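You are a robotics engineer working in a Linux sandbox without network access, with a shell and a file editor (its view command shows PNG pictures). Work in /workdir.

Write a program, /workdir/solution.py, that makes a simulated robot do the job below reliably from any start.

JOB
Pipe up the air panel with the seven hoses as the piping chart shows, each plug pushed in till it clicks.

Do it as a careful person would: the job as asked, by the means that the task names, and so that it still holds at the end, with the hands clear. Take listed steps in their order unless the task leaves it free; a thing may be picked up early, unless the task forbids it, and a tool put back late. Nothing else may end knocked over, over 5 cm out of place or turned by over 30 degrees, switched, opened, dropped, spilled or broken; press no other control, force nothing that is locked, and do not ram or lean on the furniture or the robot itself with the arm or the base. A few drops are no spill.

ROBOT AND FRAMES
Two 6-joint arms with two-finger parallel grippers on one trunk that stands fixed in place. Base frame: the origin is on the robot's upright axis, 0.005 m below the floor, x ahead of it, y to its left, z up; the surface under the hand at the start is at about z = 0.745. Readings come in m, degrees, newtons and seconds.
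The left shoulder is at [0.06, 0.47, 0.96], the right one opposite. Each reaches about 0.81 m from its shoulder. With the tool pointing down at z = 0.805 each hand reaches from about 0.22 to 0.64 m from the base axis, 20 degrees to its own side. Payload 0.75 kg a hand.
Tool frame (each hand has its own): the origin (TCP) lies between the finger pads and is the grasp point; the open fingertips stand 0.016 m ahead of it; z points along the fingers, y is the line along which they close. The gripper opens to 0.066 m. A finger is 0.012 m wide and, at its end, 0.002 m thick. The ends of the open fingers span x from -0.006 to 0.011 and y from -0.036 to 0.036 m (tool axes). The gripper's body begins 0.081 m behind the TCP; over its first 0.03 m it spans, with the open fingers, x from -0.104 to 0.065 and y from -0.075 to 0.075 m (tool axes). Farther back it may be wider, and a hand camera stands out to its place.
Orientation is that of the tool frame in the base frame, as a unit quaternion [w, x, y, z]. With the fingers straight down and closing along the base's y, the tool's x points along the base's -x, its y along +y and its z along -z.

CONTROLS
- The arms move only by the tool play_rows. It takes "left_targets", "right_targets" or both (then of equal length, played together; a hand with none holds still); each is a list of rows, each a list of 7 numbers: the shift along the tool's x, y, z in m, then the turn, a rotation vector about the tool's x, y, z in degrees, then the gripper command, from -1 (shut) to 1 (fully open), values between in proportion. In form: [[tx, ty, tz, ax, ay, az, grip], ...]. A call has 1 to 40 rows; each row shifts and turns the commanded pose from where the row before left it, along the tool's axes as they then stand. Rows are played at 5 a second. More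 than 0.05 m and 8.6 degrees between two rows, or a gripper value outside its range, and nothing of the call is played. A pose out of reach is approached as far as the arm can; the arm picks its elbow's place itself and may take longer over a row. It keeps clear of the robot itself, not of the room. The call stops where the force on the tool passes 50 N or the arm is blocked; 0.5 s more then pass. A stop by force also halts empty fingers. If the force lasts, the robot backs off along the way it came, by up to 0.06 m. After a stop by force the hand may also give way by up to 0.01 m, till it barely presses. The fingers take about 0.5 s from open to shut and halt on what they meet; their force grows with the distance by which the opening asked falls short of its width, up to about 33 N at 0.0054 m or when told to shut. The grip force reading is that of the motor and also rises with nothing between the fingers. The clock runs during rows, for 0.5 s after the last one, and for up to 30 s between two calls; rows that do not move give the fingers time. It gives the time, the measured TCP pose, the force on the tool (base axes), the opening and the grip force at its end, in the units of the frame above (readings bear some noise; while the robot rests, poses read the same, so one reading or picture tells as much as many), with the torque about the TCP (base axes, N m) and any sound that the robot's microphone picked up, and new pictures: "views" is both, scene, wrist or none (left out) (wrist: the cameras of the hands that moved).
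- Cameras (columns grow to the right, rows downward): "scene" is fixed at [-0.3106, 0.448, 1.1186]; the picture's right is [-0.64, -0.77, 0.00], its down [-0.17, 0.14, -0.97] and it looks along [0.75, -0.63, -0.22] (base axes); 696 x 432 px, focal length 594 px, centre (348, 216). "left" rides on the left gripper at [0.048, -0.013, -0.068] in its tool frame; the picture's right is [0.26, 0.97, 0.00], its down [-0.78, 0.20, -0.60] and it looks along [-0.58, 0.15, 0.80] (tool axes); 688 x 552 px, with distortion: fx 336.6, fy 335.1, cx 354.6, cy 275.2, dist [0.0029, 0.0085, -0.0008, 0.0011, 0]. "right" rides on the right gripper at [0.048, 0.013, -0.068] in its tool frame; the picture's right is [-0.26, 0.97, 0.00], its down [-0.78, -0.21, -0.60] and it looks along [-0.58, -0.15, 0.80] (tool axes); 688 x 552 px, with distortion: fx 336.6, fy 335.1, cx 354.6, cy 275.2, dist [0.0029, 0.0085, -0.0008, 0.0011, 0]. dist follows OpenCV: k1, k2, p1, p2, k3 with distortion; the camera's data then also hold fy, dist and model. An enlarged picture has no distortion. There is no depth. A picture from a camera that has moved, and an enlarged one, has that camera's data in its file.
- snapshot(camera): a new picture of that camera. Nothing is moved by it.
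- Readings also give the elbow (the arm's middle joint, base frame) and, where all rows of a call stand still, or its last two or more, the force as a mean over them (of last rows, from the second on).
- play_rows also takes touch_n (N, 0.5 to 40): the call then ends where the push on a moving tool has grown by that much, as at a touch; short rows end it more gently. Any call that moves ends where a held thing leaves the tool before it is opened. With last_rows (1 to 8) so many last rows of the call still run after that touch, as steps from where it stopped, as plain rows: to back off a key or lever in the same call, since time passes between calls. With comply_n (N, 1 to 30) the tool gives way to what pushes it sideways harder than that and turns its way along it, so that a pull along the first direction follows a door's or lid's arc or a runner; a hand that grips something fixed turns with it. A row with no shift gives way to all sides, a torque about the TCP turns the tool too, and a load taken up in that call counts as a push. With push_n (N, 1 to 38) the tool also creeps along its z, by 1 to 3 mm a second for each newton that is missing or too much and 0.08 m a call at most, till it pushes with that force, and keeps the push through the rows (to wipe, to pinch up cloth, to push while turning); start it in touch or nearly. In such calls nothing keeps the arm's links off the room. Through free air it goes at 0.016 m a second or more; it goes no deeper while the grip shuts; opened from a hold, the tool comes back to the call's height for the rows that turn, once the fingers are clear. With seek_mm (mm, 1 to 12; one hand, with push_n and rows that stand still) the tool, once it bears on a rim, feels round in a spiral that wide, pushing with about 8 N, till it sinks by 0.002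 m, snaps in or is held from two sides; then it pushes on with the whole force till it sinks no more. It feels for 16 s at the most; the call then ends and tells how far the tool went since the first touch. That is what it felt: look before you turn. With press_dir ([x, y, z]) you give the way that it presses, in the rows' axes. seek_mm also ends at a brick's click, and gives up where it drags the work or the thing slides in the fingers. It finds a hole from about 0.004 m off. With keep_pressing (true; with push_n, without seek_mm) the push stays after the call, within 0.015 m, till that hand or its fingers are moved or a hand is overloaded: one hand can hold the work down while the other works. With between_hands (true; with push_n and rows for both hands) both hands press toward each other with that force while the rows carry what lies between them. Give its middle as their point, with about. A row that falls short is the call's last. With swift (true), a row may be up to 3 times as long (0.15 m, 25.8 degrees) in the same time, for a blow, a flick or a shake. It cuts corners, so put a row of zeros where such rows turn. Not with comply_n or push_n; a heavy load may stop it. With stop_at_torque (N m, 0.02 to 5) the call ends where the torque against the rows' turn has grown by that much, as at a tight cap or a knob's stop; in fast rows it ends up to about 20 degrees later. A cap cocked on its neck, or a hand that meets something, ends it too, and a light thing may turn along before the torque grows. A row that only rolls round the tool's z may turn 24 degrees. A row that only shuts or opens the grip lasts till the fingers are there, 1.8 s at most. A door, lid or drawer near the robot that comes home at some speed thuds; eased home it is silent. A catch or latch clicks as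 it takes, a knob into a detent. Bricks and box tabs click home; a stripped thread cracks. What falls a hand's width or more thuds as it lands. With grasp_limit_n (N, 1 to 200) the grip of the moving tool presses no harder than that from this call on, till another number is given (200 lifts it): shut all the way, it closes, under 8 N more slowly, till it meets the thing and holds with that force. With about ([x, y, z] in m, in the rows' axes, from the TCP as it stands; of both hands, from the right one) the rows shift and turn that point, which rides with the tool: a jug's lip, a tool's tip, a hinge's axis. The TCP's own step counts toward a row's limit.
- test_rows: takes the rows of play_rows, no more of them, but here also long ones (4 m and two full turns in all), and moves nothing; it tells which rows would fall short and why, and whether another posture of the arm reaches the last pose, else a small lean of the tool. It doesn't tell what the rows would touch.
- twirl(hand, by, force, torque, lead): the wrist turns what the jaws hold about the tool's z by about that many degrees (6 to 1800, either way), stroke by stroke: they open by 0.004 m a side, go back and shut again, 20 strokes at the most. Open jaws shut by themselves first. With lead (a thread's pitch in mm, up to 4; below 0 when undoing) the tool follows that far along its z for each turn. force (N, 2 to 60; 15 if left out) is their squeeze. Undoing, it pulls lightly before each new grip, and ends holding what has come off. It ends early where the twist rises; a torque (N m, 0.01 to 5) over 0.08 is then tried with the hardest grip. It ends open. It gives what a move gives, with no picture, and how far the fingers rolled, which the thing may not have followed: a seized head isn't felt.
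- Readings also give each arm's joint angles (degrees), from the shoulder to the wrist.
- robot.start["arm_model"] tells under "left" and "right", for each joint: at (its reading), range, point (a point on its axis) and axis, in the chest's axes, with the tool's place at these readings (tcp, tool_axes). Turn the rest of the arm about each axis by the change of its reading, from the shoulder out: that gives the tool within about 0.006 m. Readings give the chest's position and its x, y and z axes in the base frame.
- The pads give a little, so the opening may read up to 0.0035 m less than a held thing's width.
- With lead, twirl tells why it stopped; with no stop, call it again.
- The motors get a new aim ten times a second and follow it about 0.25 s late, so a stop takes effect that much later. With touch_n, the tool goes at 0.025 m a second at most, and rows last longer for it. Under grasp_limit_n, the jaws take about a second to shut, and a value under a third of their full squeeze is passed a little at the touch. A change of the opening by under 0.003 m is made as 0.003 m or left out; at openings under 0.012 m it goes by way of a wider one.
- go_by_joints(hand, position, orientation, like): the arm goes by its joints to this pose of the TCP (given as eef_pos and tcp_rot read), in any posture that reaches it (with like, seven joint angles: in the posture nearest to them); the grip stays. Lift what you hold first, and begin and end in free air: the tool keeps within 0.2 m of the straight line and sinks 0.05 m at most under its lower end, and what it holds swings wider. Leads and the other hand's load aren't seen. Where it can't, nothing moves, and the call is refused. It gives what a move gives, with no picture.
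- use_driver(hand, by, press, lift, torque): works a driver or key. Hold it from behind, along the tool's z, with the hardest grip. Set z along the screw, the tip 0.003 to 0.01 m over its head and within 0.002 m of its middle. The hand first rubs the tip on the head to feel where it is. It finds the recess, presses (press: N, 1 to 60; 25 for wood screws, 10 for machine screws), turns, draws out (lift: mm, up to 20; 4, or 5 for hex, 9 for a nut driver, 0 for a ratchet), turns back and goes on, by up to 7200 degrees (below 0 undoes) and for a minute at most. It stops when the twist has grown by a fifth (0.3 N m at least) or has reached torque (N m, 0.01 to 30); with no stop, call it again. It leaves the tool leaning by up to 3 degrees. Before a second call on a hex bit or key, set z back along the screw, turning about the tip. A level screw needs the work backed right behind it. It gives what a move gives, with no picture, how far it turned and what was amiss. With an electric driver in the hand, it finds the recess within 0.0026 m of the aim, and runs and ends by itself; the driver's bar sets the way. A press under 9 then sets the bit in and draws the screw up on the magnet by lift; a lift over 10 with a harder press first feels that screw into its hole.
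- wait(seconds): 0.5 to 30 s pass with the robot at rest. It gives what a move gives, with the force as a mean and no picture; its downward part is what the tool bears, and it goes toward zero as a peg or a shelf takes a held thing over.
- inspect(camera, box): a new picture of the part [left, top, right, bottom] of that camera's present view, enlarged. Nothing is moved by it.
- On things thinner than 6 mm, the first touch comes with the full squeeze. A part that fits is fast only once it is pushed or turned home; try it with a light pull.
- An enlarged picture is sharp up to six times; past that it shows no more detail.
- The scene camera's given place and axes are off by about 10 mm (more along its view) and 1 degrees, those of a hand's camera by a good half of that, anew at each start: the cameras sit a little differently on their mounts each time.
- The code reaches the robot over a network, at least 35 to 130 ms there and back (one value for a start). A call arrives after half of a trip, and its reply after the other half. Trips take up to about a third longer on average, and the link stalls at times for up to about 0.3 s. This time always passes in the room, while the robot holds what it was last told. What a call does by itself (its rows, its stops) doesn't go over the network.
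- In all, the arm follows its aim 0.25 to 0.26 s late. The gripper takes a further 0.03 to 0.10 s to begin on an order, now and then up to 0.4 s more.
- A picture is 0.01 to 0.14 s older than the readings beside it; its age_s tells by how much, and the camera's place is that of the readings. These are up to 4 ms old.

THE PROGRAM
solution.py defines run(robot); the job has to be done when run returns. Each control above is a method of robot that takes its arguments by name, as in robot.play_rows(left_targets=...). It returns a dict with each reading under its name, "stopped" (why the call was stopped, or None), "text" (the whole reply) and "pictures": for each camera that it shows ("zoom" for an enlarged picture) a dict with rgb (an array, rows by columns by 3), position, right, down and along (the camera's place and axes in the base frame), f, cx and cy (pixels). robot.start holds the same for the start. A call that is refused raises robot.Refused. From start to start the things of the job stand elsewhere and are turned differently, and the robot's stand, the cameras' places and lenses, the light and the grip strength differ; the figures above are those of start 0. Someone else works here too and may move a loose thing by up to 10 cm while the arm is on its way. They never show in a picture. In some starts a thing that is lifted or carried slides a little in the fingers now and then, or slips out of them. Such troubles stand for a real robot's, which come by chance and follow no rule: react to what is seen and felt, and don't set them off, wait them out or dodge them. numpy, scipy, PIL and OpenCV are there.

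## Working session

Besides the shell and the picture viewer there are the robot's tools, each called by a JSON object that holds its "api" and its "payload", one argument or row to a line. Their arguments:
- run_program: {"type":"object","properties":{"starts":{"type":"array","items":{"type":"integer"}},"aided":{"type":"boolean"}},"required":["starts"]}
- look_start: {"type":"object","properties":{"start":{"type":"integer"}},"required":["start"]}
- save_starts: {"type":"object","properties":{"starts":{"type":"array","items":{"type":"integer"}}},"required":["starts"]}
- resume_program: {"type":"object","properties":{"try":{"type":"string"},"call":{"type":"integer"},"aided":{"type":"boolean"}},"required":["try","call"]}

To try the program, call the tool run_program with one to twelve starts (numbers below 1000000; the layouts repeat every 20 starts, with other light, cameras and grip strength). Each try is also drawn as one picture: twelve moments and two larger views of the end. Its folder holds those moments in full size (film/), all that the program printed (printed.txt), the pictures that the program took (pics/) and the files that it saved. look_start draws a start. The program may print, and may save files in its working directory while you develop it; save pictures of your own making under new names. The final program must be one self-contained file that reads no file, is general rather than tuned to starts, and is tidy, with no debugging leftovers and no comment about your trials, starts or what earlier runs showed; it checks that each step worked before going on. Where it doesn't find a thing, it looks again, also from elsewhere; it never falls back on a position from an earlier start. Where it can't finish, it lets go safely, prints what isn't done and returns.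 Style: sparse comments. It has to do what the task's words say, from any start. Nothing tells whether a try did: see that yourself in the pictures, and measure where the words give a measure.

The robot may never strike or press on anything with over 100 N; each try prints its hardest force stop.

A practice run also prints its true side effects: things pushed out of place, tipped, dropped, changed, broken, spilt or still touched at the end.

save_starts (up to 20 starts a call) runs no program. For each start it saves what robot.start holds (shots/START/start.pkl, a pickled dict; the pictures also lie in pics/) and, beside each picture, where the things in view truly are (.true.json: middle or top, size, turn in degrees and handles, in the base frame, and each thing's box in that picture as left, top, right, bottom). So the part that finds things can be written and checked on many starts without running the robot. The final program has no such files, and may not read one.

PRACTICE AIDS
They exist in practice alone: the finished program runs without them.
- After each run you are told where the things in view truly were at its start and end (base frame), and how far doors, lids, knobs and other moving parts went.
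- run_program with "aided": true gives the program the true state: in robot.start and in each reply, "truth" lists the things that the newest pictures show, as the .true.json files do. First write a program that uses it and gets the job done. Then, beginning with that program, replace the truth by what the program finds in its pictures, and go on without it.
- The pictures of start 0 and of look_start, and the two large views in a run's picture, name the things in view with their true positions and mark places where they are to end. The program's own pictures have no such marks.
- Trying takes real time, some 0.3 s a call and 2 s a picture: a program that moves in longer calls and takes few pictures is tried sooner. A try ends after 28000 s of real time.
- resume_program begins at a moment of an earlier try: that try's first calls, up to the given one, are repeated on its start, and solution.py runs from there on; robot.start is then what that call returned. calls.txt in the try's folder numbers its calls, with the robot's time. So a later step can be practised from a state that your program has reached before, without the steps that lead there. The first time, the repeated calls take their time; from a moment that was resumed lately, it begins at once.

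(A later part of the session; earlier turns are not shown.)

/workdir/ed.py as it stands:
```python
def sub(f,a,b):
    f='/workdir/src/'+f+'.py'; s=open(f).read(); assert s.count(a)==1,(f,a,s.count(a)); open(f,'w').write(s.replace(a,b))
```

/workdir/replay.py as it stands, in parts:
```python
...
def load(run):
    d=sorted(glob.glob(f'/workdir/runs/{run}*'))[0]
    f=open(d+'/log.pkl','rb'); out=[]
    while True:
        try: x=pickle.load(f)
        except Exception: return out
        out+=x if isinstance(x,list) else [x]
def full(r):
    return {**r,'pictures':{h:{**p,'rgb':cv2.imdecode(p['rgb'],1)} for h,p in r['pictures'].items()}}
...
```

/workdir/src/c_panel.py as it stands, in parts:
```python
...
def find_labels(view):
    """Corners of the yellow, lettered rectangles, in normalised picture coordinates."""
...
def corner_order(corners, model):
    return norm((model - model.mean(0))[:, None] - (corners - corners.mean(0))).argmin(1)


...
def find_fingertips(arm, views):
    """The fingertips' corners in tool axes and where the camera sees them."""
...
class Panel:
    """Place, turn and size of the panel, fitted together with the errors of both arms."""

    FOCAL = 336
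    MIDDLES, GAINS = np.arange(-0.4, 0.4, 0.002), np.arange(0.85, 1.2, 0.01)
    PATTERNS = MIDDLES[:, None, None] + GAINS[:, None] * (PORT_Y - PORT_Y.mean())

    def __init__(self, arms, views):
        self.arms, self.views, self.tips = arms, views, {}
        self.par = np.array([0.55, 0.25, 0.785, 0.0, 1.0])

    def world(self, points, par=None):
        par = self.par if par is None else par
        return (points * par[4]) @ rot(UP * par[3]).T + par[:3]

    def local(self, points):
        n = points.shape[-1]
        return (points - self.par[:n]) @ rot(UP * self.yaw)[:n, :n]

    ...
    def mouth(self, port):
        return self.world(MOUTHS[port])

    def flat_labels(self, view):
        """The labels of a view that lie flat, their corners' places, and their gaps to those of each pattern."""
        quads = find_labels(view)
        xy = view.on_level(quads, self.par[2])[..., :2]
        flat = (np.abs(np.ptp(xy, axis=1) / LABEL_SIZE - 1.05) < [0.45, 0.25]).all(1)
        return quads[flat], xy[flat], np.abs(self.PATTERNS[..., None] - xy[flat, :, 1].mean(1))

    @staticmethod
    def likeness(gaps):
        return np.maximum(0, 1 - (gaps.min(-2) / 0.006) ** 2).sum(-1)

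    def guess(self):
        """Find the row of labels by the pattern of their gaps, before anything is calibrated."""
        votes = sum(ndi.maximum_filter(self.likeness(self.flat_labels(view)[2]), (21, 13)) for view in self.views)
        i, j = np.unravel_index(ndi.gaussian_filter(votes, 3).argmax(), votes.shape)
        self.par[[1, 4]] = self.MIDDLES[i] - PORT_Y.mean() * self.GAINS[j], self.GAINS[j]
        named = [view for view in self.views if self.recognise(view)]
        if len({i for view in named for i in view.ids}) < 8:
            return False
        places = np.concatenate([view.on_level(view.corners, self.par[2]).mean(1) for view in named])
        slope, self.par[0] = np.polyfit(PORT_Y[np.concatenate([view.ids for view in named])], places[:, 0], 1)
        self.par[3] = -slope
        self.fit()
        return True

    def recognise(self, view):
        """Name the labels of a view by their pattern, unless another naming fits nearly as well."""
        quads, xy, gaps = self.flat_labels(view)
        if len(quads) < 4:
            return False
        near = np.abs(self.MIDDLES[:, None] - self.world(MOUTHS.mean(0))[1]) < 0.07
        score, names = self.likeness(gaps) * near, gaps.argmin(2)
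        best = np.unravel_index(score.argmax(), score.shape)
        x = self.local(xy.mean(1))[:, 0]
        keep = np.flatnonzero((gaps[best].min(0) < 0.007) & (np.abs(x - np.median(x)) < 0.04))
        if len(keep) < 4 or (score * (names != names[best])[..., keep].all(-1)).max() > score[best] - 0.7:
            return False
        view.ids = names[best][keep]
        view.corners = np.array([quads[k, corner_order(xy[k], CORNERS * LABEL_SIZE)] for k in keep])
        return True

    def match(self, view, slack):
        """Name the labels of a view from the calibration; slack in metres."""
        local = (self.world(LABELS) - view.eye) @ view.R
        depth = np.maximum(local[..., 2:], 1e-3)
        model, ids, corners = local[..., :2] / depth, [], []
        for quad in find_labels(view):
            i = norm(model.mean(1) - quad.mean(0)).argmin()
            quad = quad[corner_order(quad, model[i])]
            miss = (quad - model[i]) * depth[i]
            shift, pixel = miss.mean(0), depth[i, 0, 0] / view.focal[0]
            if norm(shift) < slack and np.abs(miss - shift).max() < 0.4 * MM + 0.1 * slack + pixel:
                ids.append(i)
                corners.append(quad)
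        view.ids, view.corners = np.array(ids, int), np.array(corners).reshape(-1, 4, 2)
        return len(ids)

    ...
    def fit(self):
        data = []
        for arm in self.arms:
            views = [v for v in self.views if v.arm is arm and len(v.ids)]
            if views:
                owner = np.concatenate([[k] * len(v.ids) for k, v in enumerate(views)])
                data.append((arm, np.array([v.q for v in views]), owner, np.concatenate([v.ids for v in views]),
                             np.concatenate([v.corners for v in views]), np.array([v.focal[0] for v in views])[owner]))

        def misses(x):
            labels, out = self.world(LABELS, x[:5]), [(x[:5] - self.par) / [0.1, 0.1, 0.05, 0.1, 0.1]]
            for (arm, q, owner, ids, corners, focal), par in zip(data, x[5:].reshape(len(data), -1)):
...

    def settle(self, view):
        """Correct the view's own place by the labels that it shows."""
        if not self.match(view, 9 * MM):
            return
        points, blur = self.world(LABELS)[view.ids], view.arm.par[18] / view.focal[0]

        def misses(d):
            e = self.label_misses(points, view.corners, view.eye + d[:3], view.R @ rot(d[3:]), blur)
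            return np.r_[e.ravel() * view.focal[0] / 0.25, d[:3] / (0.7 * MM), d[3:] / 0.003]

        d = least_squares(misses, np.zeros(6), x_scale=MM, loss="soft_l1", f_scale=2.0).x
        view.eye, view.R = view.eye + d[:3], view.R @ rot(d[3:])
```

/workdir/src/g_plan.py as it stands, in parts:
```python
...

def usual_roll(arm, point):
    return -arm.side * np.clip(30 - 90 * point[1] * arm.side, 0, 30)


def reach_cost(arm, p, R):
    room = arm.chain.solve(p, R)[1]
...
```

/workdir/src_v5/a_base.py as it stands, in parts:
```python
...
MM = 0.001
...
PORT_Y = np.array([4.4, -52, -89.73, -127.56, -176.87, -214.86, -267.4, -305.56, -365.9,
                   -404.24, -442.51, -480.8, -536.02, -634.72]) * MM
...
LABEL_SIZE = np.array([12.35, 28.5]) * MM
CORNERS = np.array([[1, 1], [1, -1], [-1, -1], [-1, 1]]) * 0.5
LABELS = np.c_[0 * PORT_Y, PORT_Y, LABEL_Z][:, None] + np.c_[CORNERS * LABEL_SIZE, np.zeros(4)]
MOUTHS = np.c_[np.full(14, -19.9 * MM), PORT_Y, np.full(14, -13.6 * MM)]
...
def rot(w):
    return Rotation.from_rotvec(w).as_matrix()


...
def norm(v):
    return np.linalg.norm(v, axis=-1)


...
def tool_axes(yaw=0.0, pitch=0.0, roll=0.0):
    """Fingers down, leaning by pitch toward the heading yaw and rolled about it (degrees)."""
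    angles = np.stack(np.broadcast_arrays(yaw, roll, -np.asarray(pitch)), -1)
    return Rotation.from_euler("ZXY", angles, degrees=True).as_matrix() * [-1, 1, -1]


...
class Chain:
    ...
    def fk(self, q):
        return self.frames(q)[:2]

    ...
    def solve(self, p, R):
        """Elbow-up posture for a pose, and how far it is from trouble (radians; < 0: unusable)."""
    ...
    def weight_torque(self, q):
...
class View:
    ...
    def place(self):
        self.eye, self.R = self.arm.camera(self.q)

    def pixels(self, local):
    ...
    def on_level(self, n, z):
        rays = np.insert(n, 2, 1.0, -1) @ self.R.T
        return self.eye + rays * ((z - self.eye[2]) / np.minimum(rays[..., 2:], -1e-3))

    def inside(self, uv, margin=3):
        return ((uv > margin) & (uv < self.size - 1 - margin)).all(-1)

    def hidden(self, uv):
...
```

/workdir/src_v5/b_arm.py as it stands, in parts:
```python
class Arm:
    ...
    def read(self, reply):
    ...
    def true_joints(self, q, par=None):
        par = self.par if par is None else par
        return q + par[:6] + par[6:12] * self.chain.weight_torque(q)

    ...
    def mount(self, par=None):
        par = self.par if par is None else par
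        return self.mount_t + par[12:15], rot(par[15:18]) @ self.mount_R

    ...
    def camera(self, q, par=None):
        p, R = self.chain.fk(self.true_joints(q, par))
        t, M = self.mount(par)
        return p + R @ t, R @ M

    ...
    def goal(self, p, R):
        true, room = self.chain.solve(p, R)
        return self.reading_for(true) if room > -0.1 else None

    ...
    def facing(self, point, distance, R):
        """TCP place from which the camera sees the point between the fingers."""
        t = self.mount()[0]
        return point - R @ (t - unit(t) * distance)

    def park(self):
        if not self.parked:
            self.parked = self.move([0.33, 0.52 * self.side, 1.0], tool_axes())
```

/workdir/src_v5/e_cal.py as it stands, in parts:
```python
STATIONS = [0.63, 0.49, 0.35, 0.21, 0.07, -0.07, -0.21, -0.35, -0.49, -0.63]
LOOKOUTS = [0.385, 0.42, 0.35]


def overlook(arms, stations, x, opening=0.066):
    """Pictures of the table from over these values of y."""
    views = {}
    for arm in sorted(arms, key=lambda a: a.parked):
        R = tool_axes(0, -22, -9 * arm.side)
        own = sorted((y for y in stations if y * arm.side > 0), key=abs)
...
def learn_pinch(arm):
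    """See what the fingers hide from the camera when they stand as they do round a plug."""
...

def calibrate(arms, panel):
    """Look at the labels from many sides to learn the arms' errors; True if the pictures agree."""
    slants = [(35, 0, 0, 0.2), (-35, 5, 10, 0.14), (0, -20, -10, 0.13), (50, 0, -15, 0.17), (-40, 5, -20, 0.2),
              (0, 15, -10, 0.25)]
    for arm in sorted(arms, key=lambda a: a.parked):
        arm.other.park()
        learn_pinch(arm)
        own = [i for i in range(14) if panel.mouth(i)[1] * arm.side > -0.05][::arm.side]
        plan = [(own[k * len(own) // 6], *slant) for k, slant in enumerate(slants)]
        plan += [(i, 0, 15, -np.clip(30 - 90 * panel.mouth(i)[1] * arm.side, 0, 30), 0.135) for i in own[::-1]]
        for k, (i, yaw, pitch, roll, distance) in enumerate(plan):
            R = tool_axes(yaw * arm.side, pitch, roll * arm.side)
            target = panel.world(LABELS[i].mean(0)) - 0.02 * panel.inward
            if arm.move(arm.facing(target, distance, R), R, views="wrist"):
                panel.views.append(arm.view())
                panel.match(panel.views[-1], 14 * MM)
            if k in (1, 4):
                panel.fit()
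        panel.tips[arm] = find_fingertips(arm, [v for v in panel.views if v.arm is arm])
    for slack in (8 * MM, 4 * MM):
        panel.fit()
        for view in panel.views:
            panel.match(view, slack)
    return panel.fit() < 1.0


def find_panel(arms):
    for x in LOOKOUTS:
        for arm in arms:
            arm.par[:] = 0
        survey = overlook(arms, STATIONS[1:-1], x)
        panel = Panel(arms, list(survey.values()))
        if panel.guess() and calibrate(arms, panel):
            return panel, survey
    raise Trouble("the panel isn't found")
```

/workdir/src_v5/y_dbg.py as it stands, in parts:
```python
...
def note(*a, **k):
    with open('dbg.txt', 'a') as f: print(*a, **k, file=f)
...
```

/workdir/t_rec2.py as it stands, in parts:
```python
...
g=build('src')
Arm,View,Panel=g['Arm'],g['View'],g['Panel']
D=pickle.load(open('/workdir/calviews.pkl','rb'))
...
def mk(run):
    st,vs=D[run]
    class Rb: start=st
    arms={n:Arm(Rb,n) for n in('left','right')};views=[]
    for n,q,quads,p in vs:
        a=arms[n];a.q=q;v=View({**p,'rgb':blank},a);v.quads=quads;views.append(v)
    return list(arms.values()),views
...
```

```bash
cd /workdir && cat > t_rec3.py <<'EOF'
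from t_rec2 import *
ref=pickle.load(open('/workdir/calref.pkl','rb'))
S0=Arm.SPREAD.copy()
Arm.SPREAD=S0*np.r_[[1]*6,1,2,5,2,2,2,[1]*7]
out=[]
for run in list(D)[::2]:
    arms,views=mk(run);P=Panel(arms,views);P.par=ref[run][0]
    for a,p in zip(arms,ref[run][1]):a.par=p
    for v,(i,c) in zip(views,ref[run][2]):v.ids,v.corners=i,c
    r=P.fit()
    for a in arms:
        n=sum(v.arm is a for v in views)
        if n>16: out.append(a.par); print(run,a.name,n,np.degrees(a.par[:6]),a.par[7:12]*1000)
out=np.array(out);print(out.mean(0)/S0,out.std(0)/S0,sep='\n')
print(np.array([a.chain.weight_torque(v.q) for v in views if v.arm is a])[::3])
EOF
OMP_NUM_THREADS=1 python t_rec3.py
cat > t_rec4.py <<'EOF'
from t_rec2 import *
ref=pickle.load(open('/workdir/calref.pkl','rb'))
n=np.zeros(3,int)
for run in list(D):
    arms,views=mk(run);P=Panel(arms,views);P.par=ref[run][0]
    for k,(v,(I,C)) in enumerate(zip(views,ref[run][2])):
        if not P.recognise(v): n[0]+=1;continue
        t=[next((int(j) for j,d in zip(I,C) if abs(c.mean(0)-d.mean(0)).max()<1e-6),-1) for c in v.corners]
        if any(a!=b and b>=0 for a,b in zip(v.ids,t)): n[2]+=1;print(run,k,v.ids,t,I)
        else:
            n[1]+=1
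            if -1 in t: print('   ',run,k,v.ids,t)
print(n)
EOF
OMP_NUM_THREADS=1 python t_rec4.py | tail -50
```

```text
020_start1 left 22 [ 0.03 -0.35 -1.75 -0.18  1.35 -0.05] [-0.82  8.24  9.84  4.83 48.72]
020_start11 left 19 [ 0.15  0.87 -1.64  0.02  0.89  1.38] [-2.04  6.94 -1.98  5.21  1.73]
020_start11 right 19 [ 0.53 -0.37 -1.63 -1.3   0.83  0.59] [-0.23  8.58  7.2  -2.3  17.33]
020_start4 left 23 [-0.3   0.6  -1.79  0.7   1.9  -2.14] [-2.23  9.55 19.7  10.15 -1.94]
020_start6 right 23 [-0.25 -0.43  0.43  0.33 -0.74 -2.23] [ 0.18  0.18 -1.41 -2.89 -2.61]
020_start9 left 25 [-0.62 -1.93 -0.16  1.34 -1.26 -1.99] [ 0.27  7.06 10.29  6.65 87.51]
021_start14 right 20 [-1.05 -1.1  -0.07  2.2  -0.77  1.02] [  0.76   3.   -12.86  -3.64 -25.47]
021_start16 right 19 [-0.76 -0.9  -1.32  2.23  1.25 -1.28] [-0.05  8.45  0.19  0.61 26.79]
021_start18 left 20 [ 0.37 -0.34 -2.16 -0.44 -0.55  2.36] [-1.24 12.27 11.73  5.55  6.48]
021_start20 right 22 [-1.31 -0.75 -0.36  1.63  1.96 -2.87] [  0.34   5.62   6.05  -4.11 -25.33]
022_start27 right 20 [ 0.24 -0.21 -0.91  0.18 -2.05 -1.01] [-0.21  6.65  3.42 -2.17 -2.23]
022_start33 left 22 [ 0.28 -0.81 -0.96 -0.77  0.58  2.34] [-0.47  6.64  3.37  7.64 24.25]
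022_start37 left 22 [ 0.59 -0.61 -0.45 -2.49  2.49  0.26] [-0.16  4.32  5.75  5.91  9.94]
022_start39 left 24 [ 0.9   0.24 -1.12 -4.64  0.99 -2.43] [-0.78  9.07  0.74  0.7   1.72]
022_start42 left 23 [-0.65 -0.85 -2.06  0.94 -0.08  2.01] [-0.55 11.28  6.15 -0.48 34.01]
027_start23 right 20 [-0.93 -0.3  -0.45  1.94 -2.46 -0.1 ] [ -0.     4.82   1.68   2.15 -17.67]
027_start25 left 20 [-0.89 -0.58 -1.03  2.21  0.06  3.52] [-0.83  8.13  9.54  1.98  4.68]
027_start28 left 20 [ 0.79 -0.17 -2.37 -0.35 -0.6  -1.66] [-1.32 13.1  31.41  0.64 -2.92]
027_start31 right 20 [ 0.54 -0.27 -1.25 -1.44  1.25  0.62] [ 0.18  3.72 -4.35 -3.    8.85]
028_start15 left 22 [ 0.54 -0.58 -0.04 -1.96 -1.05  2.87] [-0.62  5.99  9.34  9.6  43.94]
028_start34 right 21 [-1.06 -1.01 -0.64  2.23 -0.66  1.01] [ 0.38  5.32 -8.09 -0.51 -2.12]
028_start41 left 22 [ 0.07 -0.76 -1.09 -0.1   1.29 -0.93] [-0.44  6.21  3.75  6.15 45.81]
030_start609 left 22 [-0.71 -1.5   0.3   1.39 -1.44 -2.02] [-0.03  4.86  8.8   6.34 28.59]
[-0.08 -0.26 -0.49  0.08  0.07 -0.02  0.   -0.11  1.74  0.52  0.24  1.35  0.13 -0.17 -0.1   0.01 -0.14 -0.03  0.42]
[0.33 0.3  0.39 0.85 0.66 0.92 0.   0.18 0.73 0.88 0.43 2.58 0.91 0.48 0.81 0.5  0.56 0.26 0.14]
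[[ 0.    4.7   3.13 -0.08 -0.22  0.01]
 [ 0.    7.84  3.54 -0.21 -0.07  0.01]
 [ 0.    9.78  3.95 -0.06  0.38  0.03]
 [ 0.    8.64  3.64  0.01  0.28  0.01]]
    027_start31 16 [7 6 5 3] [7, 6, -1, 3]
    027_start31 30 [2 4 5 6 8 9] [-1, 4, 5, 6, 8, 9]
    027_start32 14 [12 11 10  9] [-1, 11, 10, 9]
    027_start32 19 [5 4 3 2 0] [-1, 4, 3, 2, 0]
    027_start32 22 [11 10  9  8  6] [11, 10, 9, 8, -1]
    027_start32 23 [ 8  9 10 11 12] [8, 9, 10, 11, -1]
    027_start32 24 [ 8 10 11 12] [-1, 10, 11, -1]
    028_start15 3 [ 4  5  6  7  8  9 10 11] [-1, 5, 6, 7, 8, 9, 10, 11]
    028_start15 14 [12 11 10  9] [12, -1, -1, 9]
    028_start15 20 [11 10  9  8  6] [11, 10, 9, 8, -1]
    028_start15 21 [ 8  9 10 11 12] [8, 9, 10, 11, -1]
    028_start21 17 [5 4 3 2 1] [-1, 4, 3, 2, 1]
    028_start21 20 [11 10  9  8  6] [11, 10, 9, 8, -1]
028_start21 22 [ 8  9 10 13] [-1, 10, 11, 13] [10 11 13]
028_start21 23 [ 8  9 10 13] [9, 10, 11, 13] [ 9 10 11 13]
    028_start34 0 [0 1 2 3 4 5 8] [0, 1, 2, 3, 4, 5, -1]
    028_start34 7 [8 7 6 5 4 3 0] [8, 7, 6, 5, 4, 3, -1]
    028_start34 31 [3 4 5 6] [3, 4, 5, -1]
    028_start36 1 [0 1 2 3 4] [0, 1, 2, 3, -1]
    028_start36 9 [10 11 12 13] [-1, 11, 12, 13]
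    028_start36 13 [8 7 6 5] [-1, 7, 6, 5]
    028_start36 15 [7 6 5 3 2] [7, 6, -1, 3, 2]
    028_start36 16 [8 7 6 3] [-1, 7, 6, 3]
    028_start36 27 [ 3  5  6  7 10] [3, 5, 6, -1, 10]
    028_start36 29 [4 5 6 8] [4, 5, -1, 8]
    028_start36 31 [2 3 4 6] [2, 3, -1, 6]
    028_start41 7 [12 11 10  9  8] [12, 11, 10, 9, -1]
    028_start41 13 [13 12 11 10  8] [-1, 12, 11, -1, 8]
028_start41 22 [ 8  9 10 13] [-1, 10, 11, 13] [10 11 13]
    028_start43 11 [3 4 5 6 7] [-1, 4, 5, 6, 7]
    028_start43 15 [7 6 5 3] [7, 6, -1, 3]
    028_start43 26 [6 5 4 3 1] [6, 5, 4, -1, 1]
    028_start43 27 [ 3  4  5  6 10] [-1, 4, 5, 6, 10]
    028_start43 29 [1 3 4 5 6 7] [1, 3, 4, 5, -1, 7]
    028_start43 32 [0 1 2 4] [-1, 1, 2, 4]
    030_start609 2 [2 3 4 5 6 7 8 9] [-1, 3, 4, 5, 6, 7, 8, 9]
    030_start609 3 [ 5  6  7  8  9 10 11 12] [-1, 6, 7, 8, 9, 10, 11, 12]
    030_start609 15 [5 4 3 2 1 0] [-1, 4, 3, 2, 1, 0]
    030_start609 18 [12 11 10  9  8  6] [12, 11, 10, 9, 8, -1]
    030_start609 19 [ 8  9 10 11 12] [8, 9, 10, 11, -1]
    030_start811 9 [ 9 10 11 12 13] [-1, 10, 11, 12, 13]
    030_start811 11 [3 4 5 6 7 8] [-1, 4, 5, 6, 7, -1]
    030_start811 12 [11  8  7  6  5  4] [-1, 8, 7, 6, 5, -1]
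    030_start811 14 [7 6 5 3] [7, 6, -1, 3]
    030_start811 15 [11  8  7  6  4] [-1, 8, 7, 6, 4]
    030_start811 26 [ 3  4  5  6 11] [-1, 4, 5, 6, 11]
    030_start811 27 [ 6  7  8  9 10 11] [6, 7, -1, 9, 10, 11]
    030_start811 29 [3 4 5 7 8] [-1, 4, 5, 7, 8]
    030_start811 30 [2 3 4 6 7] [2, 3, -1, 6, 7]
[938 619   8]
```

```bash
cd /workdir && python - <<'EOF'
from ed import sub
s=open('src/e_cal.py').read()
a=s.index('def calibrate(arms, panel):'); b=s.index('def find_panel(arms):')
new='''def face_label(arm, panel, labels, yaw, pitch, roll, distance):
    """A picture of the first of these labels that the arm can face in this way, or None."""
    R = tool_axes(yaw * arm.side, pitch, roll * arm.side)
    for i in labels:
        target = panel.world(LABELS[i].mean(0)) - 0.02 * panel.inward
        if arm.move(arm.facing(target, distance, R), R, views="wrist"):
            panel.views.append(arm.view())
            return panel.views[-1]
    return None


def study_labels(arm, panel):
    """Look at the labels on the arm's side from many angles, from afar till they are recognised."""
    count = sum(panel.mouth(i)[1] * arm.side > -0.05 for i in range(14))
    own = list(range(14))[::arm.side][:max(6, count)]
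    for i in own[::-1]:
        view = face_label(arm, panel, [i], 0, 15, -10, 0.25)
        if view and (panel.match(view, 14 * MM) if panel.named(arm) else panel.recognise(view)):
            break
    else:
        return False
    for k, slant in enumerate(SLANTS):
        panel.fit()
        wanted = own[(len(SLANTS) - 1 - k) * len(own) // 6]
        face_label(arm, panel, sorted(own, key=lambda i: abs(i - wanted)), *slant)
        panel.match_all(14 * MM, [arm])
    panel.fit()
    for i in own:
        face_label(arm, panel, [i], 0, 15, usual_roll(arm, panel.mouth(i)) * arm.side, 0.135)
    panel.match_all(14 * MM, [arm])
    panel.tips[arm] = find_fingertips(arm, [view for view in panel.views if view.arm is arm])
    panel.fit()
    return True


def calibrate(arms, panel):
    """Learn the errors of both arms from the labels; True if each one's pictures agree."""
    for arm in sorted(arms, key=lambda a: -len(panel.named(a))):
        arm.other.park()
        learn_pinch(arm)
        if not study_labels(arm, panel):
            return False
    for slack in (8 * MM, 4 * MM, 4 * MM):
        panel.match_all(slack, arms)
        miss = panel.fit()
    counts = [(len(panel.named(arm)), sum(view.arm is arm for view in panel.views)) for arm in arms]
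    note('  calibrated', round(miss, 2), counts)  # dbg
    return miss < 1.0 and all(named >= max(8, taken - 6) for named, taken in counts)


'''
s=s[:a]+new+s[b:]
s=s.replace('''LOOKOUTS = [0.385, 0.42, 0.35]
''','''LOOKOUTS = [0.385, 0.42, 0.35]
# Yaw, pitch and roll of the hand (degrees) and the camera's distance.
SLANTS = [(-40, 5, -20, 0.2), (50, 0, -15, 0.17), (0, -20, -10, 0.13), (-35, 5, 10, 0.14), (35, 0, 0, 0.2)]


def usual_roll(arm, point):
    return -arm.side * np.clip(30 - 90 * point[1] * arm.side, 0, 30)
''')
open('src/e_cal.py','w').write(s)
sub('g_plan','''def usual_roll(arm, point):
    return -arm.side * np.clip(30 - 90 * point[1] * arm.side, 0, 30)


''','')
sub('c_panel','''    @staticmethod
    def label_misses(''','''    def match_all(self, slack, arms):
        for view in self.views:
            if view.arm in arms:
                self.match(view, slack)

    def named(self, arm):
        return [view for view in self.views if view.arm is arm and len(view.ids)]

    @staticmethod
    def label_misses(''')
sub('c_panel','views = [v for v in self.views if v.arm is arm and len(v.ids)]','views = self.named(arm)')
sub('c_panel','''        near = np.abs(self.MIDDLES[:, None] - self.world(MOUTHS.mean(0))[1]) < 0.07
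''','''        middle = self.world(MOUTHS.mean(0))[1]
        near = (np.abs(self.MIDDLES[:, None] - middle) < 0.07) & (np.abs(self.GAINS - self.scale) < 0.12)
''')
EOF
OMP_NUM_THREADS=1 python t_rec4.py | grep -v '^ '
cat > t_sim.py <<'EOF'
from t_rec2 import *
import cv2,time
ref=pickle.load(open('/workdir/calref.pkl','rb'))
LAB=g['LABELS'];rot=g['rot']
def sim(run,seed,k):
    rng=np.random.default_rng(seed)
    st,vs=D[run]
    class Rb: start=st
    arms=[Arm(Rb,n) for n in('left','right')];arms[0].other,arms[1].other=arms[::-1]
    T=Panel(arms,[]);T.par=ref[run][0]+rng.normal(size=5)*[.005,.01,.005,.01,.005]
    sd=np.array([.6,.6,.6,.9,.7,.8,0,.25,1,.66,.45,.5,.7,.6,.9,.6,.6,.3,0])*Arm.SPREAD*k
    mean=np.zeros(19);mean[2]=-.019;mean[8]=.007
    true={a:mean+rng.normal(size=19)*sd for a in arms};low=[9]
    def move(s,p,R,*a,**k):
        q=s.goal(p,R)
        if q is None: return False
        s.q=q+rng.normal(size=6)*0.004;s.parked=False;s.opening=(s.grip+1)*.033
        p,R=s.chain.fk(s.true_joints(s.q,true[s]));low[0]=min(low[0],(p+g['fingers'](.066).reshape(-1,3)@R.T)[:,2].min()-T.par[2])
        return True
    def view(s):
        v=View({**next(p for n,_,_,p in vs if n==s.name),'rgb':blank},s)
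        eye,R=s.camera(s.q+rng.normal(size=6)*0.001,true[s])
        loc=(T.world(LAB)-eye)@R;qs=[]
        for l in loc:
            uv=v.pixels(l)
            if (l[:,2]>.02).all() and v.inside(uv).all() and not v.hidden(uv).any() and cv2.contourArea(np.float32(uv))>200 and rng.random()>.05 and (uv[:,1].max()<330 or abs(uv[:,0]-350).max()<150):
                qs.append(l[:,:2]/l[:,2:]+rng.normal(size=(4,2))*.25/336)
        v.quads=np.reshape(qs,(-1,4,2));return v
    def tips(arm,views):
        t,M=arm.mount(true[arm]);pts=g['fingers'](.066)[:,:2].reshape(-1,3);l=(pts-t)@M;return pts,l[:,:2]/l[:,2:]
    Arm.move,Arm.view=move,view;g['find_fingertips']=tips;g['learn_pinch']=lambda a:None
    notes=[];g['note']=lambda *a,**k:notes.append(a[1:])
    try: P,_=g['find_panel'](arms)
    except g['Trouble']: return print(run,seed,'FAILED',notes)
    errs=[]
    for a in arms:
        pts=np.c_[rng.uniform(.3,.5,200),rng.uniform(*sorted([T.mouth(0)[1]+.05,T.mouth(13)[1]-.05]),200),np.full(200,.75)]
        pts=pts[pts[:,1]*a.side>-.1]
        q,room=a.chain.solve(pts,g['tool_axes'](rng.uniform(-60,60,len(pts)),17));q=q[room>.1]
        e=g['norm'](T.local(a.chain.fk(a.true_joints(q,true[a]))[0])-P.local(a.chain.fk(a.true_joints(q))[0]))
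        errs+=[np.median(e),e.max()]
    print(run,seed,np.array(errs)*1000,'low %.0f'%(low[0]*1000),notes,flush=True)
runs=['030_start609','028_start15','027_start26','022_start40','028_start21','022_start38','027_start30','027_start24']
for seed in range(int(sys.argv[1]),int(sys.argv[2])):
    sim(runs[seed%len(runs)],seed,float(sys.argv[3]))
EOF
export OMP_NUM_THREADS=1; (python t_sim.py 0 24 1.0 > /tmp/s1.txt &  time python t_sim.py 24 48 1.7 > /tmp/s2.txt; wait); cat /tmp/s1.txt /tmp/s2.txt
```

```text
020_start1 24 [ 8  9 10 13] [9, 10, 11, 13] [ 9 10 11 13]
021_start15 23 [ 8  9 10 13] [9, 10, 11, 13] [ 9 10 11 13]
022_start35 23 [ 8  9 10 13] [9, 10, 11, 13] [ 9 10 11 13]
028_start21 23 [ 8  9 10 13] [9, 10, 11, 13] [ 9 10 11 13]
028_start41 22 [ 8  9 10 13] [-1, 10, 11, 13] [10 11 13]
[950 610   5]
030_start609 0 FAILED []
028_start15 1 FAILED [(np.float64(0.5), [(23, 23), (4, 15)])]
027_start26 2 FAILED []
022_start40 3 [0.42 1.08 0.68 1.28] low -4 [(np.float64(0.52), [(13, 16), (22, 22)])]
028_start21 4 [0.91 2.91 2.62 4.47] low -5 [(np.float64(0.52), [(22, 22), (11, 14)])]
022_start38 5 [1.02 1.38 1.6  2.98] low 4 [(np.float64(0.45), [(18, 20), (13, 15)])]
027_start30 6 [1.42 2.58 1.89 3.7 ] low -8 [(np.float64(0.56), [(13, 15), (19, 20)])]
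027_start24 7 [1.05 1.64 1.44 3.83] low -2 [(np.float64(0.44), [(19, 20), (15, 16)])]
030_start609 8 [1.19 1.72 0.99 1.74] low -10 [(np.float64(0.42), [(22, 22), (12, 14)])]
028_start15 9 [0.96 1.34 1.54 2.26] low -3 [(np.float64(0.46), [(22, 22), (11, 13)])]
027_start26 10 [1.61 2.31 0.69 1.69] low 1 [(np.float64(0.45), [(12, 15), (22, 22)])]
022_start40 11 [1.32 2.2  0.18 0.37] low -5 [(np.float64(0.48), [(14, 16), (21, 21)])]
028_start21 12 [0.62 1.12 2.17 3.3 ] low 1 [(np.float64(0.49), [(22, 22), (12, 14)])]
022_start38 13 FAILED []
027_start30 14 [2.89 5.66 0.56 1.21] low -6 [(np.float64(0.5), [(13, 15), (21, 21)])]
027_start24 15 [1.17 1.86 1.11 3.7 ] low -7 [(np.float64(0.54), [(19, 20), (15, 16)])]
030_start609 16 FAILED []
028_start15 17 [1.04 2.38 1.62 2.63] low -0 [(np.float64(0.53), [(22, 22), (10, 12)])]
027_start26 18 [0.64 1.04 0.65 1.41] low -1 [(np.float64(0.48), [(12, 15), (22, 23)])]
022_start40 19 [0.78 1.44 0.61 2.01] low 0 [(np.float64(0.45), [(14, 16), (20, 21)])]
028_start21 20 [1.24 2.94 1.19 1.48] low -2 [(np.float64(0.47), [(21, 22), (12, 14)])]
022_start38 21 [1.05 1.71 3.18 6.97] low -2 [(np.float64(0.48), [(20, 21), (13, 15)])]
027_start30 22 FAILED []
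027_start24 23 FAILED []
030_start609 24 [ 0.4   0.9   5.05 10.2 ] low -2 [(np.float64(0.5), [(22, 22), (9, 12)])]
028_start15 25 FAILED []
027_start26 26 FAILED []
022_start40 27 [1.04 2.28 0.82 1.93] low -33 [(np.float64(0.54), [(5, 16), (20, 21)]), (np.float64(0.46), [(17, 20), (21, 21)])]
028_start21 28 [1.17 3.31 1.21 2.74] low -7 [(np.float64(0.51), [(22, 22), (12, 15)])]
022_start38 29 FAILED []
027_start30 30 [0.69 1.02 0.47 0.77] low -16 [(np.float64(0.47), [(13, 15), (20, 20)])]
027_start24 31 FAILED []
030_start609 32 FAILED []
028_start15 33 [0.81 1.25 2.66 4.79] low -11 [(np.float64(0.48), [(22, 22), (11, 13)])]
027_start26 34 FAILED []
022_start40 35 [1.42 2.19 1.45 3.25] low -11 [(np.float64(0.54), [(16, 18), (21, 21)])]
028_start21 36 [1.17 3.13 0.44 1.3 ] low -3 [(np.float64(0.48), [(21, 21), (12, 14)])]
022_start38 37 [1.13 3.64 1.73 4.22] low -9 [(np.float64(0.49), [(20, 20), (13, 15)])]
027_start30 38 FAILED []
027_start24 39 [0.75 1.88 2.12 5.95] low -2 [(np.float64(0.52), [(19, 20), (14, 16)])]
030_start609 40 [0.56 1.43 0.75 2.21] low -4 [(np.float64(0.45), [(22, 22), (11, 13)])]
028_start15 41 [0.74 1.02 2.15 3.02] low -1 [(np.float64(0.54), [(23, 23), (11, 13)])]
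027_start26 42 [1.36 2.64 0.66 1.74] low -4 [(np.float64(0.45), [(13, 16), (22, 22)])]
022_start40 43 [1.64 2.71 0.93 1.48] low -4 [(np.float64(0.54), [(14, 16), (21, 21)])]
028_start21 44 FAILED []
022_start38 45 [0.93 2.19 1.41 3.27] low -6 [(np.float64(0.49), [(19, 20), (14, 15)])]
027_start30 46 [2.13 4.69 0.81 1.3 ] low -6 [(np.float64(0.43), [(13, 15), (20, 20)])]
027_start24 47 [0.57 1.16 1.   1.71] low 7 [(np.float64(0.45), [(19, 20), (14, 16)])]
real	1m11.223s
user	1m10.240s
sys	0m0.084s
```

```bash
cd /workdir && python - <<'EOF'
s=open('t_sim.py').read()
s=s.replace("    try: P,_=g['find_panel'](arms)","""    def guess(s):
        r=G0(s);notes.append(('guess',r,[(len(v.ids),len(v.quads),len(s.flat_labels(v)[0])) for v in s.views],(s.par-T.par)*[1000,1000,1000,57,100])) if V else 0;return r
    def study(a,p):
        r=S0(a,p);notes.append(('study',a.name,r,[(len(v.ids),len(v.quads),len(p.flat_labels(v)[0])) for v in p.views if v.arm is a])) if V else 0;return r
    Panel.guess=guess;g['study_labels']=study
    try: P,_=g['find_panel'](arms)""").replace("def sim(","V=len(sys.argv)>4;G0=Panel.guess;S0=g['study_labels']\ndef sim(").replace("'FAILED',notes)","'FAILED',*notes,sep='\\n  ' if V else ' ')").replace("low[0]=min(low[0],(p+g['fingers'](.066).reshape(-1,3)@R.T)[:,2].min()-T.par[2])","F=T.local(p+g['fingers'](.066).reshape(-1,3)@R.T);low[0]=min(low[0],np.hypot(np.maximum(0,F[:,2]-.005),np.minimum(0,F[:,0]+.02)).min(),F[:,2].min()+.031)").replace("notes,flush","notes[-1:],flush")
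open('t_sim.py','w').write(s)
EOF
OMP_NUM_THREADS=1 python t_sim.py 0 17 1.0 v | cut -c1-260
```

```text
030_start609
  0
  FAILED
  ('guess', False, [(0, 2, 0), (0, 5, 0), (0, 5, 0), (0, 5, 1), (0, 0, 0), (0, 0, 0), (0, 1, 1), (0, 3, 3)], array([19.79, 13.43, -6.04, -7.52,  1.64]))
  ('guess', False, [(0, 3, 3), (0, 1, 1), (0, 0, 0), (0, 0, 0), (0, 2, 0), (0, 5, 0), (0, 4, 0), (0, 5, 1)], array([19.79, 13.43, -6.04, -7.52,  1.64]))
  ('guess', False, [(0, 1, 0), (0, 3, 0), (0, 5, 0), (0, 2, 0), (0, 0, 0), (0, 0, 0), (0, 1, 1), (0, 1, 1)], array([  19.79, -234.13,   -6.04,   -7.52,  -17.36]))
028_start15
  1
  FAILED
  ('guess', True, [(0, 2, 2), (6, 6, 6), (5, 5, 5), (5, 5, 5), (0, 0, 0), (0, 0, 0), (0, 0, 0), (0, 2, 2)], array([-0.09,  8.26, -5.99,  0.24,  0.72]))
  ('study', 'left', True, [(2, 2, 2), (6, 6, 6), (5, 5, 5), (5, 5, 5), (4, 4, 4), (5, 5, 5), (7, 7, 7), (2, 2, 2), (3, 3, 3), (3, 3, 3), (1, 1, 1), (2, 2, 2), (3, 3, 3), (2, 2, 2), (1, 1, 1), (1, 1, 1), (2, 2, 2), (2, 2, 2), (2, 2, 2), (3, 3, 3), (4, 4, 4), (3
  ('study', 'right', False, [(0, 0, 0), (0, 0, 0), (0, 0, 0), (0, 2, 2), (0, 6, 5), (0, 7, 6), (0, 5, 5), (0, 4, 4)])
  ('guess', True, [(0, 2, 2), (0, 0, 0), (0, 0, 0), (0, 0, 0), (0, 2, 2), (6, 6, 6), (6, 6, 6), (6, 6, 6)], array([-0.71,  5.69, -4.68,  0.6 , -0.13]))
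  ('study', 'left', True, [(2, 2, 2), (6, 6, 6), (6, 6, 6), (6, 6, 6), (4, 4, 4), (4, 4, 4), (7, 7, 7), (2, 2, 2), (5, 5, 5), (4, 4, 4), (1, 1, 1), (2, 2, 2), (3, 3, 3), (2, 2, 2), (1, 1, 1), (2, 2, 2), (2, 2, 2), (2, 2, 2), (2, 2, 2), (3, 3, 3), (4, 4, 4), (2
  ('study', 'right', True, [(0, 2, 0), (0, 0, 0), (0, 0, 0), (0, 0, 0), (4, 7, 7), (2, 6, 4), (1, 6, 4), (0, 4, 0), (0, 2, 1), (0, 1, 0), (0, 2, 0), (0, 2, 0), (0, 2, 0), (0, 4, 0), (0, 4, 0)])
  (np.float64(0.5), [(23, 23), (4, 15)])
  ('guess', True, [(0, 2, 2), (0, 0, 0), (0, 0, 0), (0, 0, 0), (0, 2, 2), (5, 5, 5), (5, 5, 5), (0, 3, 3)], array([ 1.05,  5.03,  0.76, -0.02,  0.01]))
  ('study', 'left', True, [(2, 2, 2), (5, 5, 5), (5, 5, 5), (3, 3, 3), (4, 4, 4), (5, 5, 5), (7, 7, 7), (2, 2, 2), (5, 5, 5), (2, 2, 2), (1, 1, 1), (2, 2, 2), (2, 2, 2), (2, 2, 2), (2, 2, 2), (1, 1, 1), (2, 2, 2), (1, 1, 1), (2, 2, 2), (3, 3, 3), (4, 4, 4), (2
  ('study', 'right', False, [(0, 2, 2), (0, 0, 0), (0, 0, 0), (0, 0, 0), (0, 7, 6), (0, 6, 6), (0, 5, 5), (0, 3, 3)])
027_start26
  2
  FAILED
  ('guess', False, [(0, 3, 3), (0, 1, 1), (0, 0, 0), (0, 0, 0), (0, 2, 0), (0, 4, 0), (0, 5, 3), (0, 4, 3)], array([10.01, 20.23,  1.32,  5.85,  1.16]))
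  ('guess', False, [(4, 4, 4), (0, 4, 1), (0, 4, 0), (0, 2, 0), (0, 0, 0), (0, 0, 0), (0, 1, 1), (4, 4, 4)], array([10.01, 26.08,  1.32,  5.85,  3.16]))
  ('guess', False, [(0, 3, 3), (0, 0, 0), (0, 0, 0), (0, 0, 0), (0, 2, 0), (0, 4, 0), (0, 5, 2), (0, 5, 3)], array([10.01, 16.23,  1.32,  5.85,  1.16]))
022_start40 3 [0.42 1.08 0.68 1.28] low 24 [(np.float64(0.52), [(13, 16), (22, 22)])]
028_start21 4 [0.91 2.91 2.62 4.47] low 18 [(np.float64(0.52), [(22, 22), (11, 14)])]
022_start38 5 [1.02 1.38 1.6  2.98] low 24 [(np.float64(0.45), [(18, 20), (13, 15)])]
027_start30 6 [1.42 2.58 1.89 3.7 ] low 23 [(np.float64(0.56), [(13, 15), (19, 20)])]
027_start24 7 [1.05 1.64 1.44 3.83] low 17 [(np.float64(0.44), [(19, 20), (15, 16)])]
030_start609 8 [1.19 1.72 0.99 1.74] low 19 [(np.float64(0.42), [(22, 22), (12, 14)])]
028_start15 9 [0.96 1.34 1.54 2.26] low 27 [(np.float64(0.46), [(22, 22), (11, 13)])]
027_start26 10 [1.61 2.31 0.69 1.69] low 29 [(np.float64(0.45), [(12, 15), (22, 22)])]
022_start40 11 [1.32 2.2  0.18 0.37] low 24 [(np.float64(0.48), [(14, 16), (21, 21)])]
028_start21 12 [0.62 1.12 2.17 3.3 ] low 25 [(np.float64(0.49), [(22, 22), (12, 14)])]
022_start38
  13
  FAILED
  ('guess', False, [(0, 0, 0), (0, 0, 0), (0, 0, 0), (0, 0, 0), (0, 0, 0), (0, 1, 1), (0, 1, 1), (0, 3, 3)], array([-50.12,  25.  , -10.04,  -1.12,   5.55]))
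  ('guess', False, [(4, 4, 4), (0, 2, 2), (0, 1, 1), (0, 0, 0), (0, 0, 0), (0, 1, 0), (0, 2, 0), (0, 3, 0)], array([-50.12,  15.  , -10.04,  -1.12,   5.55]))
  ('guess', False, [(0, 0, 0), (0, 0, 0), (0, 0, 0), (0, 0, 0), (0, 0, 0), (0, 0, 0), (0, 0, 0), (0, 0, 0)], array([ -50.12, -524.25,  -10.04,   -1.12,  -17.45]))
027_start30 14 [2.89 5.66 0.56 1.21] low 18 [(np.float64(0.5), [(13, 15), (21, 21)])]
027_start24 15 [1.17 1.86 1.11 3.7 ] low 24 [(np.float64(0.54), [(19, 20), (15, 16)])]
030_start609
  16
  FAILED
  ('guess', False, [(0, 2, 0), (0, 4, 0), (0, 5, 1), (0, 5, 1), (0, 0, 0), (0, 0, 0), (0, 0, 0), (0, 1, 1)], array([ 23.39, -92.36,  -8.04,  -8.05, -10.53]))
  ('guess', False, [(0, 3, 3), (0, 1, 1), (0, 0, 0), (0, 0, 0), (0, 2, 0), (0, 4, 0), (0, 5, 0), (0, 5, 0)], array([23.39, 58.12, -8.04, -8.05,  9.47]))
  ('guess', False, [(0, 5, 0), (0, 5, 0), (0, 5, 0), (0, 1, 0), (0, 0, 0), (0, 0, 0), (0, 0, 0), (0, 0, 0)], array([  23.39, -637.76,   -8.04,   -8.05,  -18.53]))
```

```bash
cd /workdir && cp src/c_panel.py /tmp/c_panel_a.py && python - <<'EOF'
from ed import sub
s=open('src/c_panel.py').read()
a=s.index('    def flat_labels(self, view):'); b=s.index('    def match(self, view, slack):')
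new='''    def guess(self):
        """Find the row of labels before anything is calibrated."""
        named = [view for view in self.views if self.recognise(view, [0.1, 0.3, 0.02, 0.06, 0.06, 0.2])]
        if not named:
            return False
        best = max(named, key=lambda view: len(view.ids))
        places = best.on_level(best.corners, self.par[2]).mean(1)
        self.par[3] = -np.polyfit(places[:, 1], places[:, 0], 1)[0]
        self.par[:2] += (places - self.world(LABELS[best.ids].mean(1))).mean(0)[:2]
        for view in self.views:
            self.recognise(view)
        self.fit()
        return len({i for view in self.views for i in view.ids}) >= 6

    def recognise(self, view, spread=(0.03, 0.03, 0.02, 0.06, 0.06, 0.1)):
        """Name the labels of a view whose place is known only roughly, by the pattern of their gaps:
        each two neighbours are tried as each two labels. False if another naming fits nearly as well."""
        quads, namings = find_labels(view), {}
        xy = view.on_level(quads, self.par[2])[..., :2]
        sides = np.sort(norm(xy - np.roll(xy, 1, 1)), 1)[:, 1:3]
        row = np.flatnonzero((np.abs(sides / LABEL_SIZE - 1.05) < [0.45, 0.3]).all(1))
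        row = row[np.argsort(-xy[row, :, 1].mean(1))]
        for pair, i in itertools.product(zip(row, row[1:]), range(13)):
            if abs(norm(np.subtract(*xy[list(pair)].mean(1))) / (PORT_Y[i] - PORT_Y[i + 1]) - 1.05) < 0.25:
                view.ids = np.array([i, i + 1])
                view.corners = np.array([quads[k, corner_order(xy[k], CORNERS * LABEL_SIZE)] for k in pair])
                for slack in (6 * MM, 3 * MM):
                    self.adjust(view, spread)
                    self.match(view, slack)
                if len(view.ids) >= 4:
                    cost = self.adjust(view, spread) - 12 * len(view.ids)
                    namings[cost] = view.ids, view.corners, view.on_level(quads[row].mean((0, 1)), self.par[2])
        view.place()
        view.ids, view.corners = np.zeros(0, int), np.zeros((0, 4, 2))
        if namings:
            best = min(namings)
            ids, corners, spot = namings[best]
            view.margin = min([cost - best for cost in namings if norm(namings[cost][2] - spot) > 0.015], default=99)  # dbg
            if all(cost > best + 8 or norm(namings[cost][2] - spot) < 0.015 for cost in namings):
                view.ids, view.corners = ids, corners
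        return len(view.ids) > 0

'''
s=s[:a]+new+s[b:]
a=s.index('    def settle(self, view):')
s=s[:a]+'''    def adjust(self, view, spread):
        """Shift and turn a view, within a spread, so that it fits its labels; gives the misfit left."""
        view.place()
        points, blur = self.world(LABELS)[view.ids], view.arm.par[18] / view.focal[0]

        def misses(d):
            e = self.label_misses(points, view.corners, view.eye + d[:3], rot(d[3:]) @ view.R, blur)
            return np.r_[e.ravel() * view.focal[0] / 0.25, d / spread]

        fit = least_squares(misses, np.zeros(6), x_scale=spread, loss="soft_l1", f_scale=2.0)
        view.eye, view.R = view.eye + fit.x[:3], rot(fit.x[3:]) @ view.R
        return fit.cost

    def settle(self, view):
        """Correct the view's own place by the labels that it shows."""
        if self.match(view, 9 * MM):
            self.adjust(view, [0.7 * MM] * 3 + [0.003] * 3)
'''
s=s.replace('''    MIDDLES, GAINS = np.arange(-0.4, 0.4, 0.002), np.arange(0.85, 1.2, 0.01)
    PATTERNS = MIDDLES[:, None, None] + GAINS[:, None] * (PORT_Y - PORT_Y.mean())
''','')
open('src/c_panel.py','w').write(s)
EOF
grep -n "settle" src/*.py
cat > t_rec4.py <<'EOF'
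from t_rec2 import *
import time
ref=pickle.load(open('/workdir/calref.pkl','rb'))
n=np.zeros(3,int);C2=[];T=[]
for run in list(D)[int(sys.argv[1])::int(sys.argv[2])]:
    arms,views=mk(run);P=Panel(arms,views);P.par=ref[run][0];o=[]
    for k,(v,(I,C)) in enumerate(zip(views,ref[run][2])):
        if len(v.quads)<4: continue
        if len(I)>3: v.ids,v.corners=I,C;C2.append(P.adjust(v,[.03,.03,.02,.06,.06,.1])/len(I));v.place()
        t0=time.time();r=P.recognise(v);T.append(time.time()-t0)
        o.append('%d/%d:%.0f'%(len(v.ids),len(I),getattr(v,'margin',-1)))
        if not r: n[0]+=1;continue
        t=[next((int(j) for j,d in zip(I,C) if abs(c.mean(0)-d.mean(0)).max()<1e-6),-1) for c in v.corners]
        if any(a!=b and b>=0 for a,b in zip(v.ids,t)): n[2]+=1;print('WRONG',run,k,v.ids,t,I)
        else: n[1]+=1
    print(run,*o)
print(n,np.percentile(C2,[10,50,90,99]),np.mean(T),max(T))
EOF
OMP_NUM_THREADS=1 python t_rec4.py 0 7
```

```text
src/c_panel.py:271:    def settle(self, view):
src/f_table.py:99:            self.panel.settle(view)
020_start1 8/8:21 8/8:25 7/7:27 4/4:99 0/3:-1 5/5:224 4/4:99 5/5:10 4/4:99 0/3:-1 4/4:99 0/2:-1 5/5:92 8/8:20 5/5:99 4/4:99 0/3:-1 4/4:99 0/3:-1 0/3:-1
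020_start8 8/8:24 8/8:32 4/4:195 5/5:233 5/5:99 4/4:183 5/5:10 5/5:289 4/4:99 0/4:1 0/4:1 4/4:99 0/3:-1 8/8:27 5/5:88 4/4:194 4/4:99 4/4:99 4/4:68 4/4:99 0/3:-1 0/3:-1
021_start18 7/7:14 7/7:27 5/5:99 0/1:-1 0/3:-1 5/5:99 4/4:99 4/4:197 4/4:190 0/5:4 0/4:1 4/4:99 0/3:-1 8/8:22 5/5:11 0/4:-1 0/3:-1 0/3:-1 0/3:-1 0/3:-1 0/2:-1 0/2:-1
022_start35 0/3:-1 6/6:80 8/8:22 8/8:19 0/2:-1 6/6:193 6/6:12 4/4:99 0/4:0 0/3:-1 6/6:128 0/2:-1 8/8:24 5/5:204 5/5:99 4/4:99 0/3:-1 0/3:-1 0/2:-1
027_start23 7/7:25 4/4:99 5/5:192 6/6:21 7/7:28 4/4:99 7/7:17 4/4:44 0/3:-1 4/4:99 5/5:12 4/4:218 0/3:-1 0/2:-1 0/3:-1 0/3:-1 6/6:155 5/5:48 4/4:99 0/3:-1 4/4:99
027_start32 8/8:25 8/8:26 6/6:74 0/3:-1 0/2:-1 5/5:218 4/4:99 5/5:10 4/4:99 6/6:12 0/4:1 4/4:99 0/2:-1 4/4:99 8/8:28 5/5:99 4/4:99 0/3:-1 4/4:99 0/3:-1 0/3:-1 0/2:-1
030_start609 4/4:99 7/7:22 7/7:80 7/7:15 0/2:-1 4/4:99 0/6:7 0/5:7 5/5:99 0/2:-1 5/5:374 0/2:-1 8/8:20 5/5:99 4/4:99 0/3:-1 4/4:99 0/3:-1 0/3:-1 0/2:-1 0/1:-1
[55 92  0] [ 1.79  3.61  7.49 13.66] 0.5879477513890689 1.5371119976043701
```

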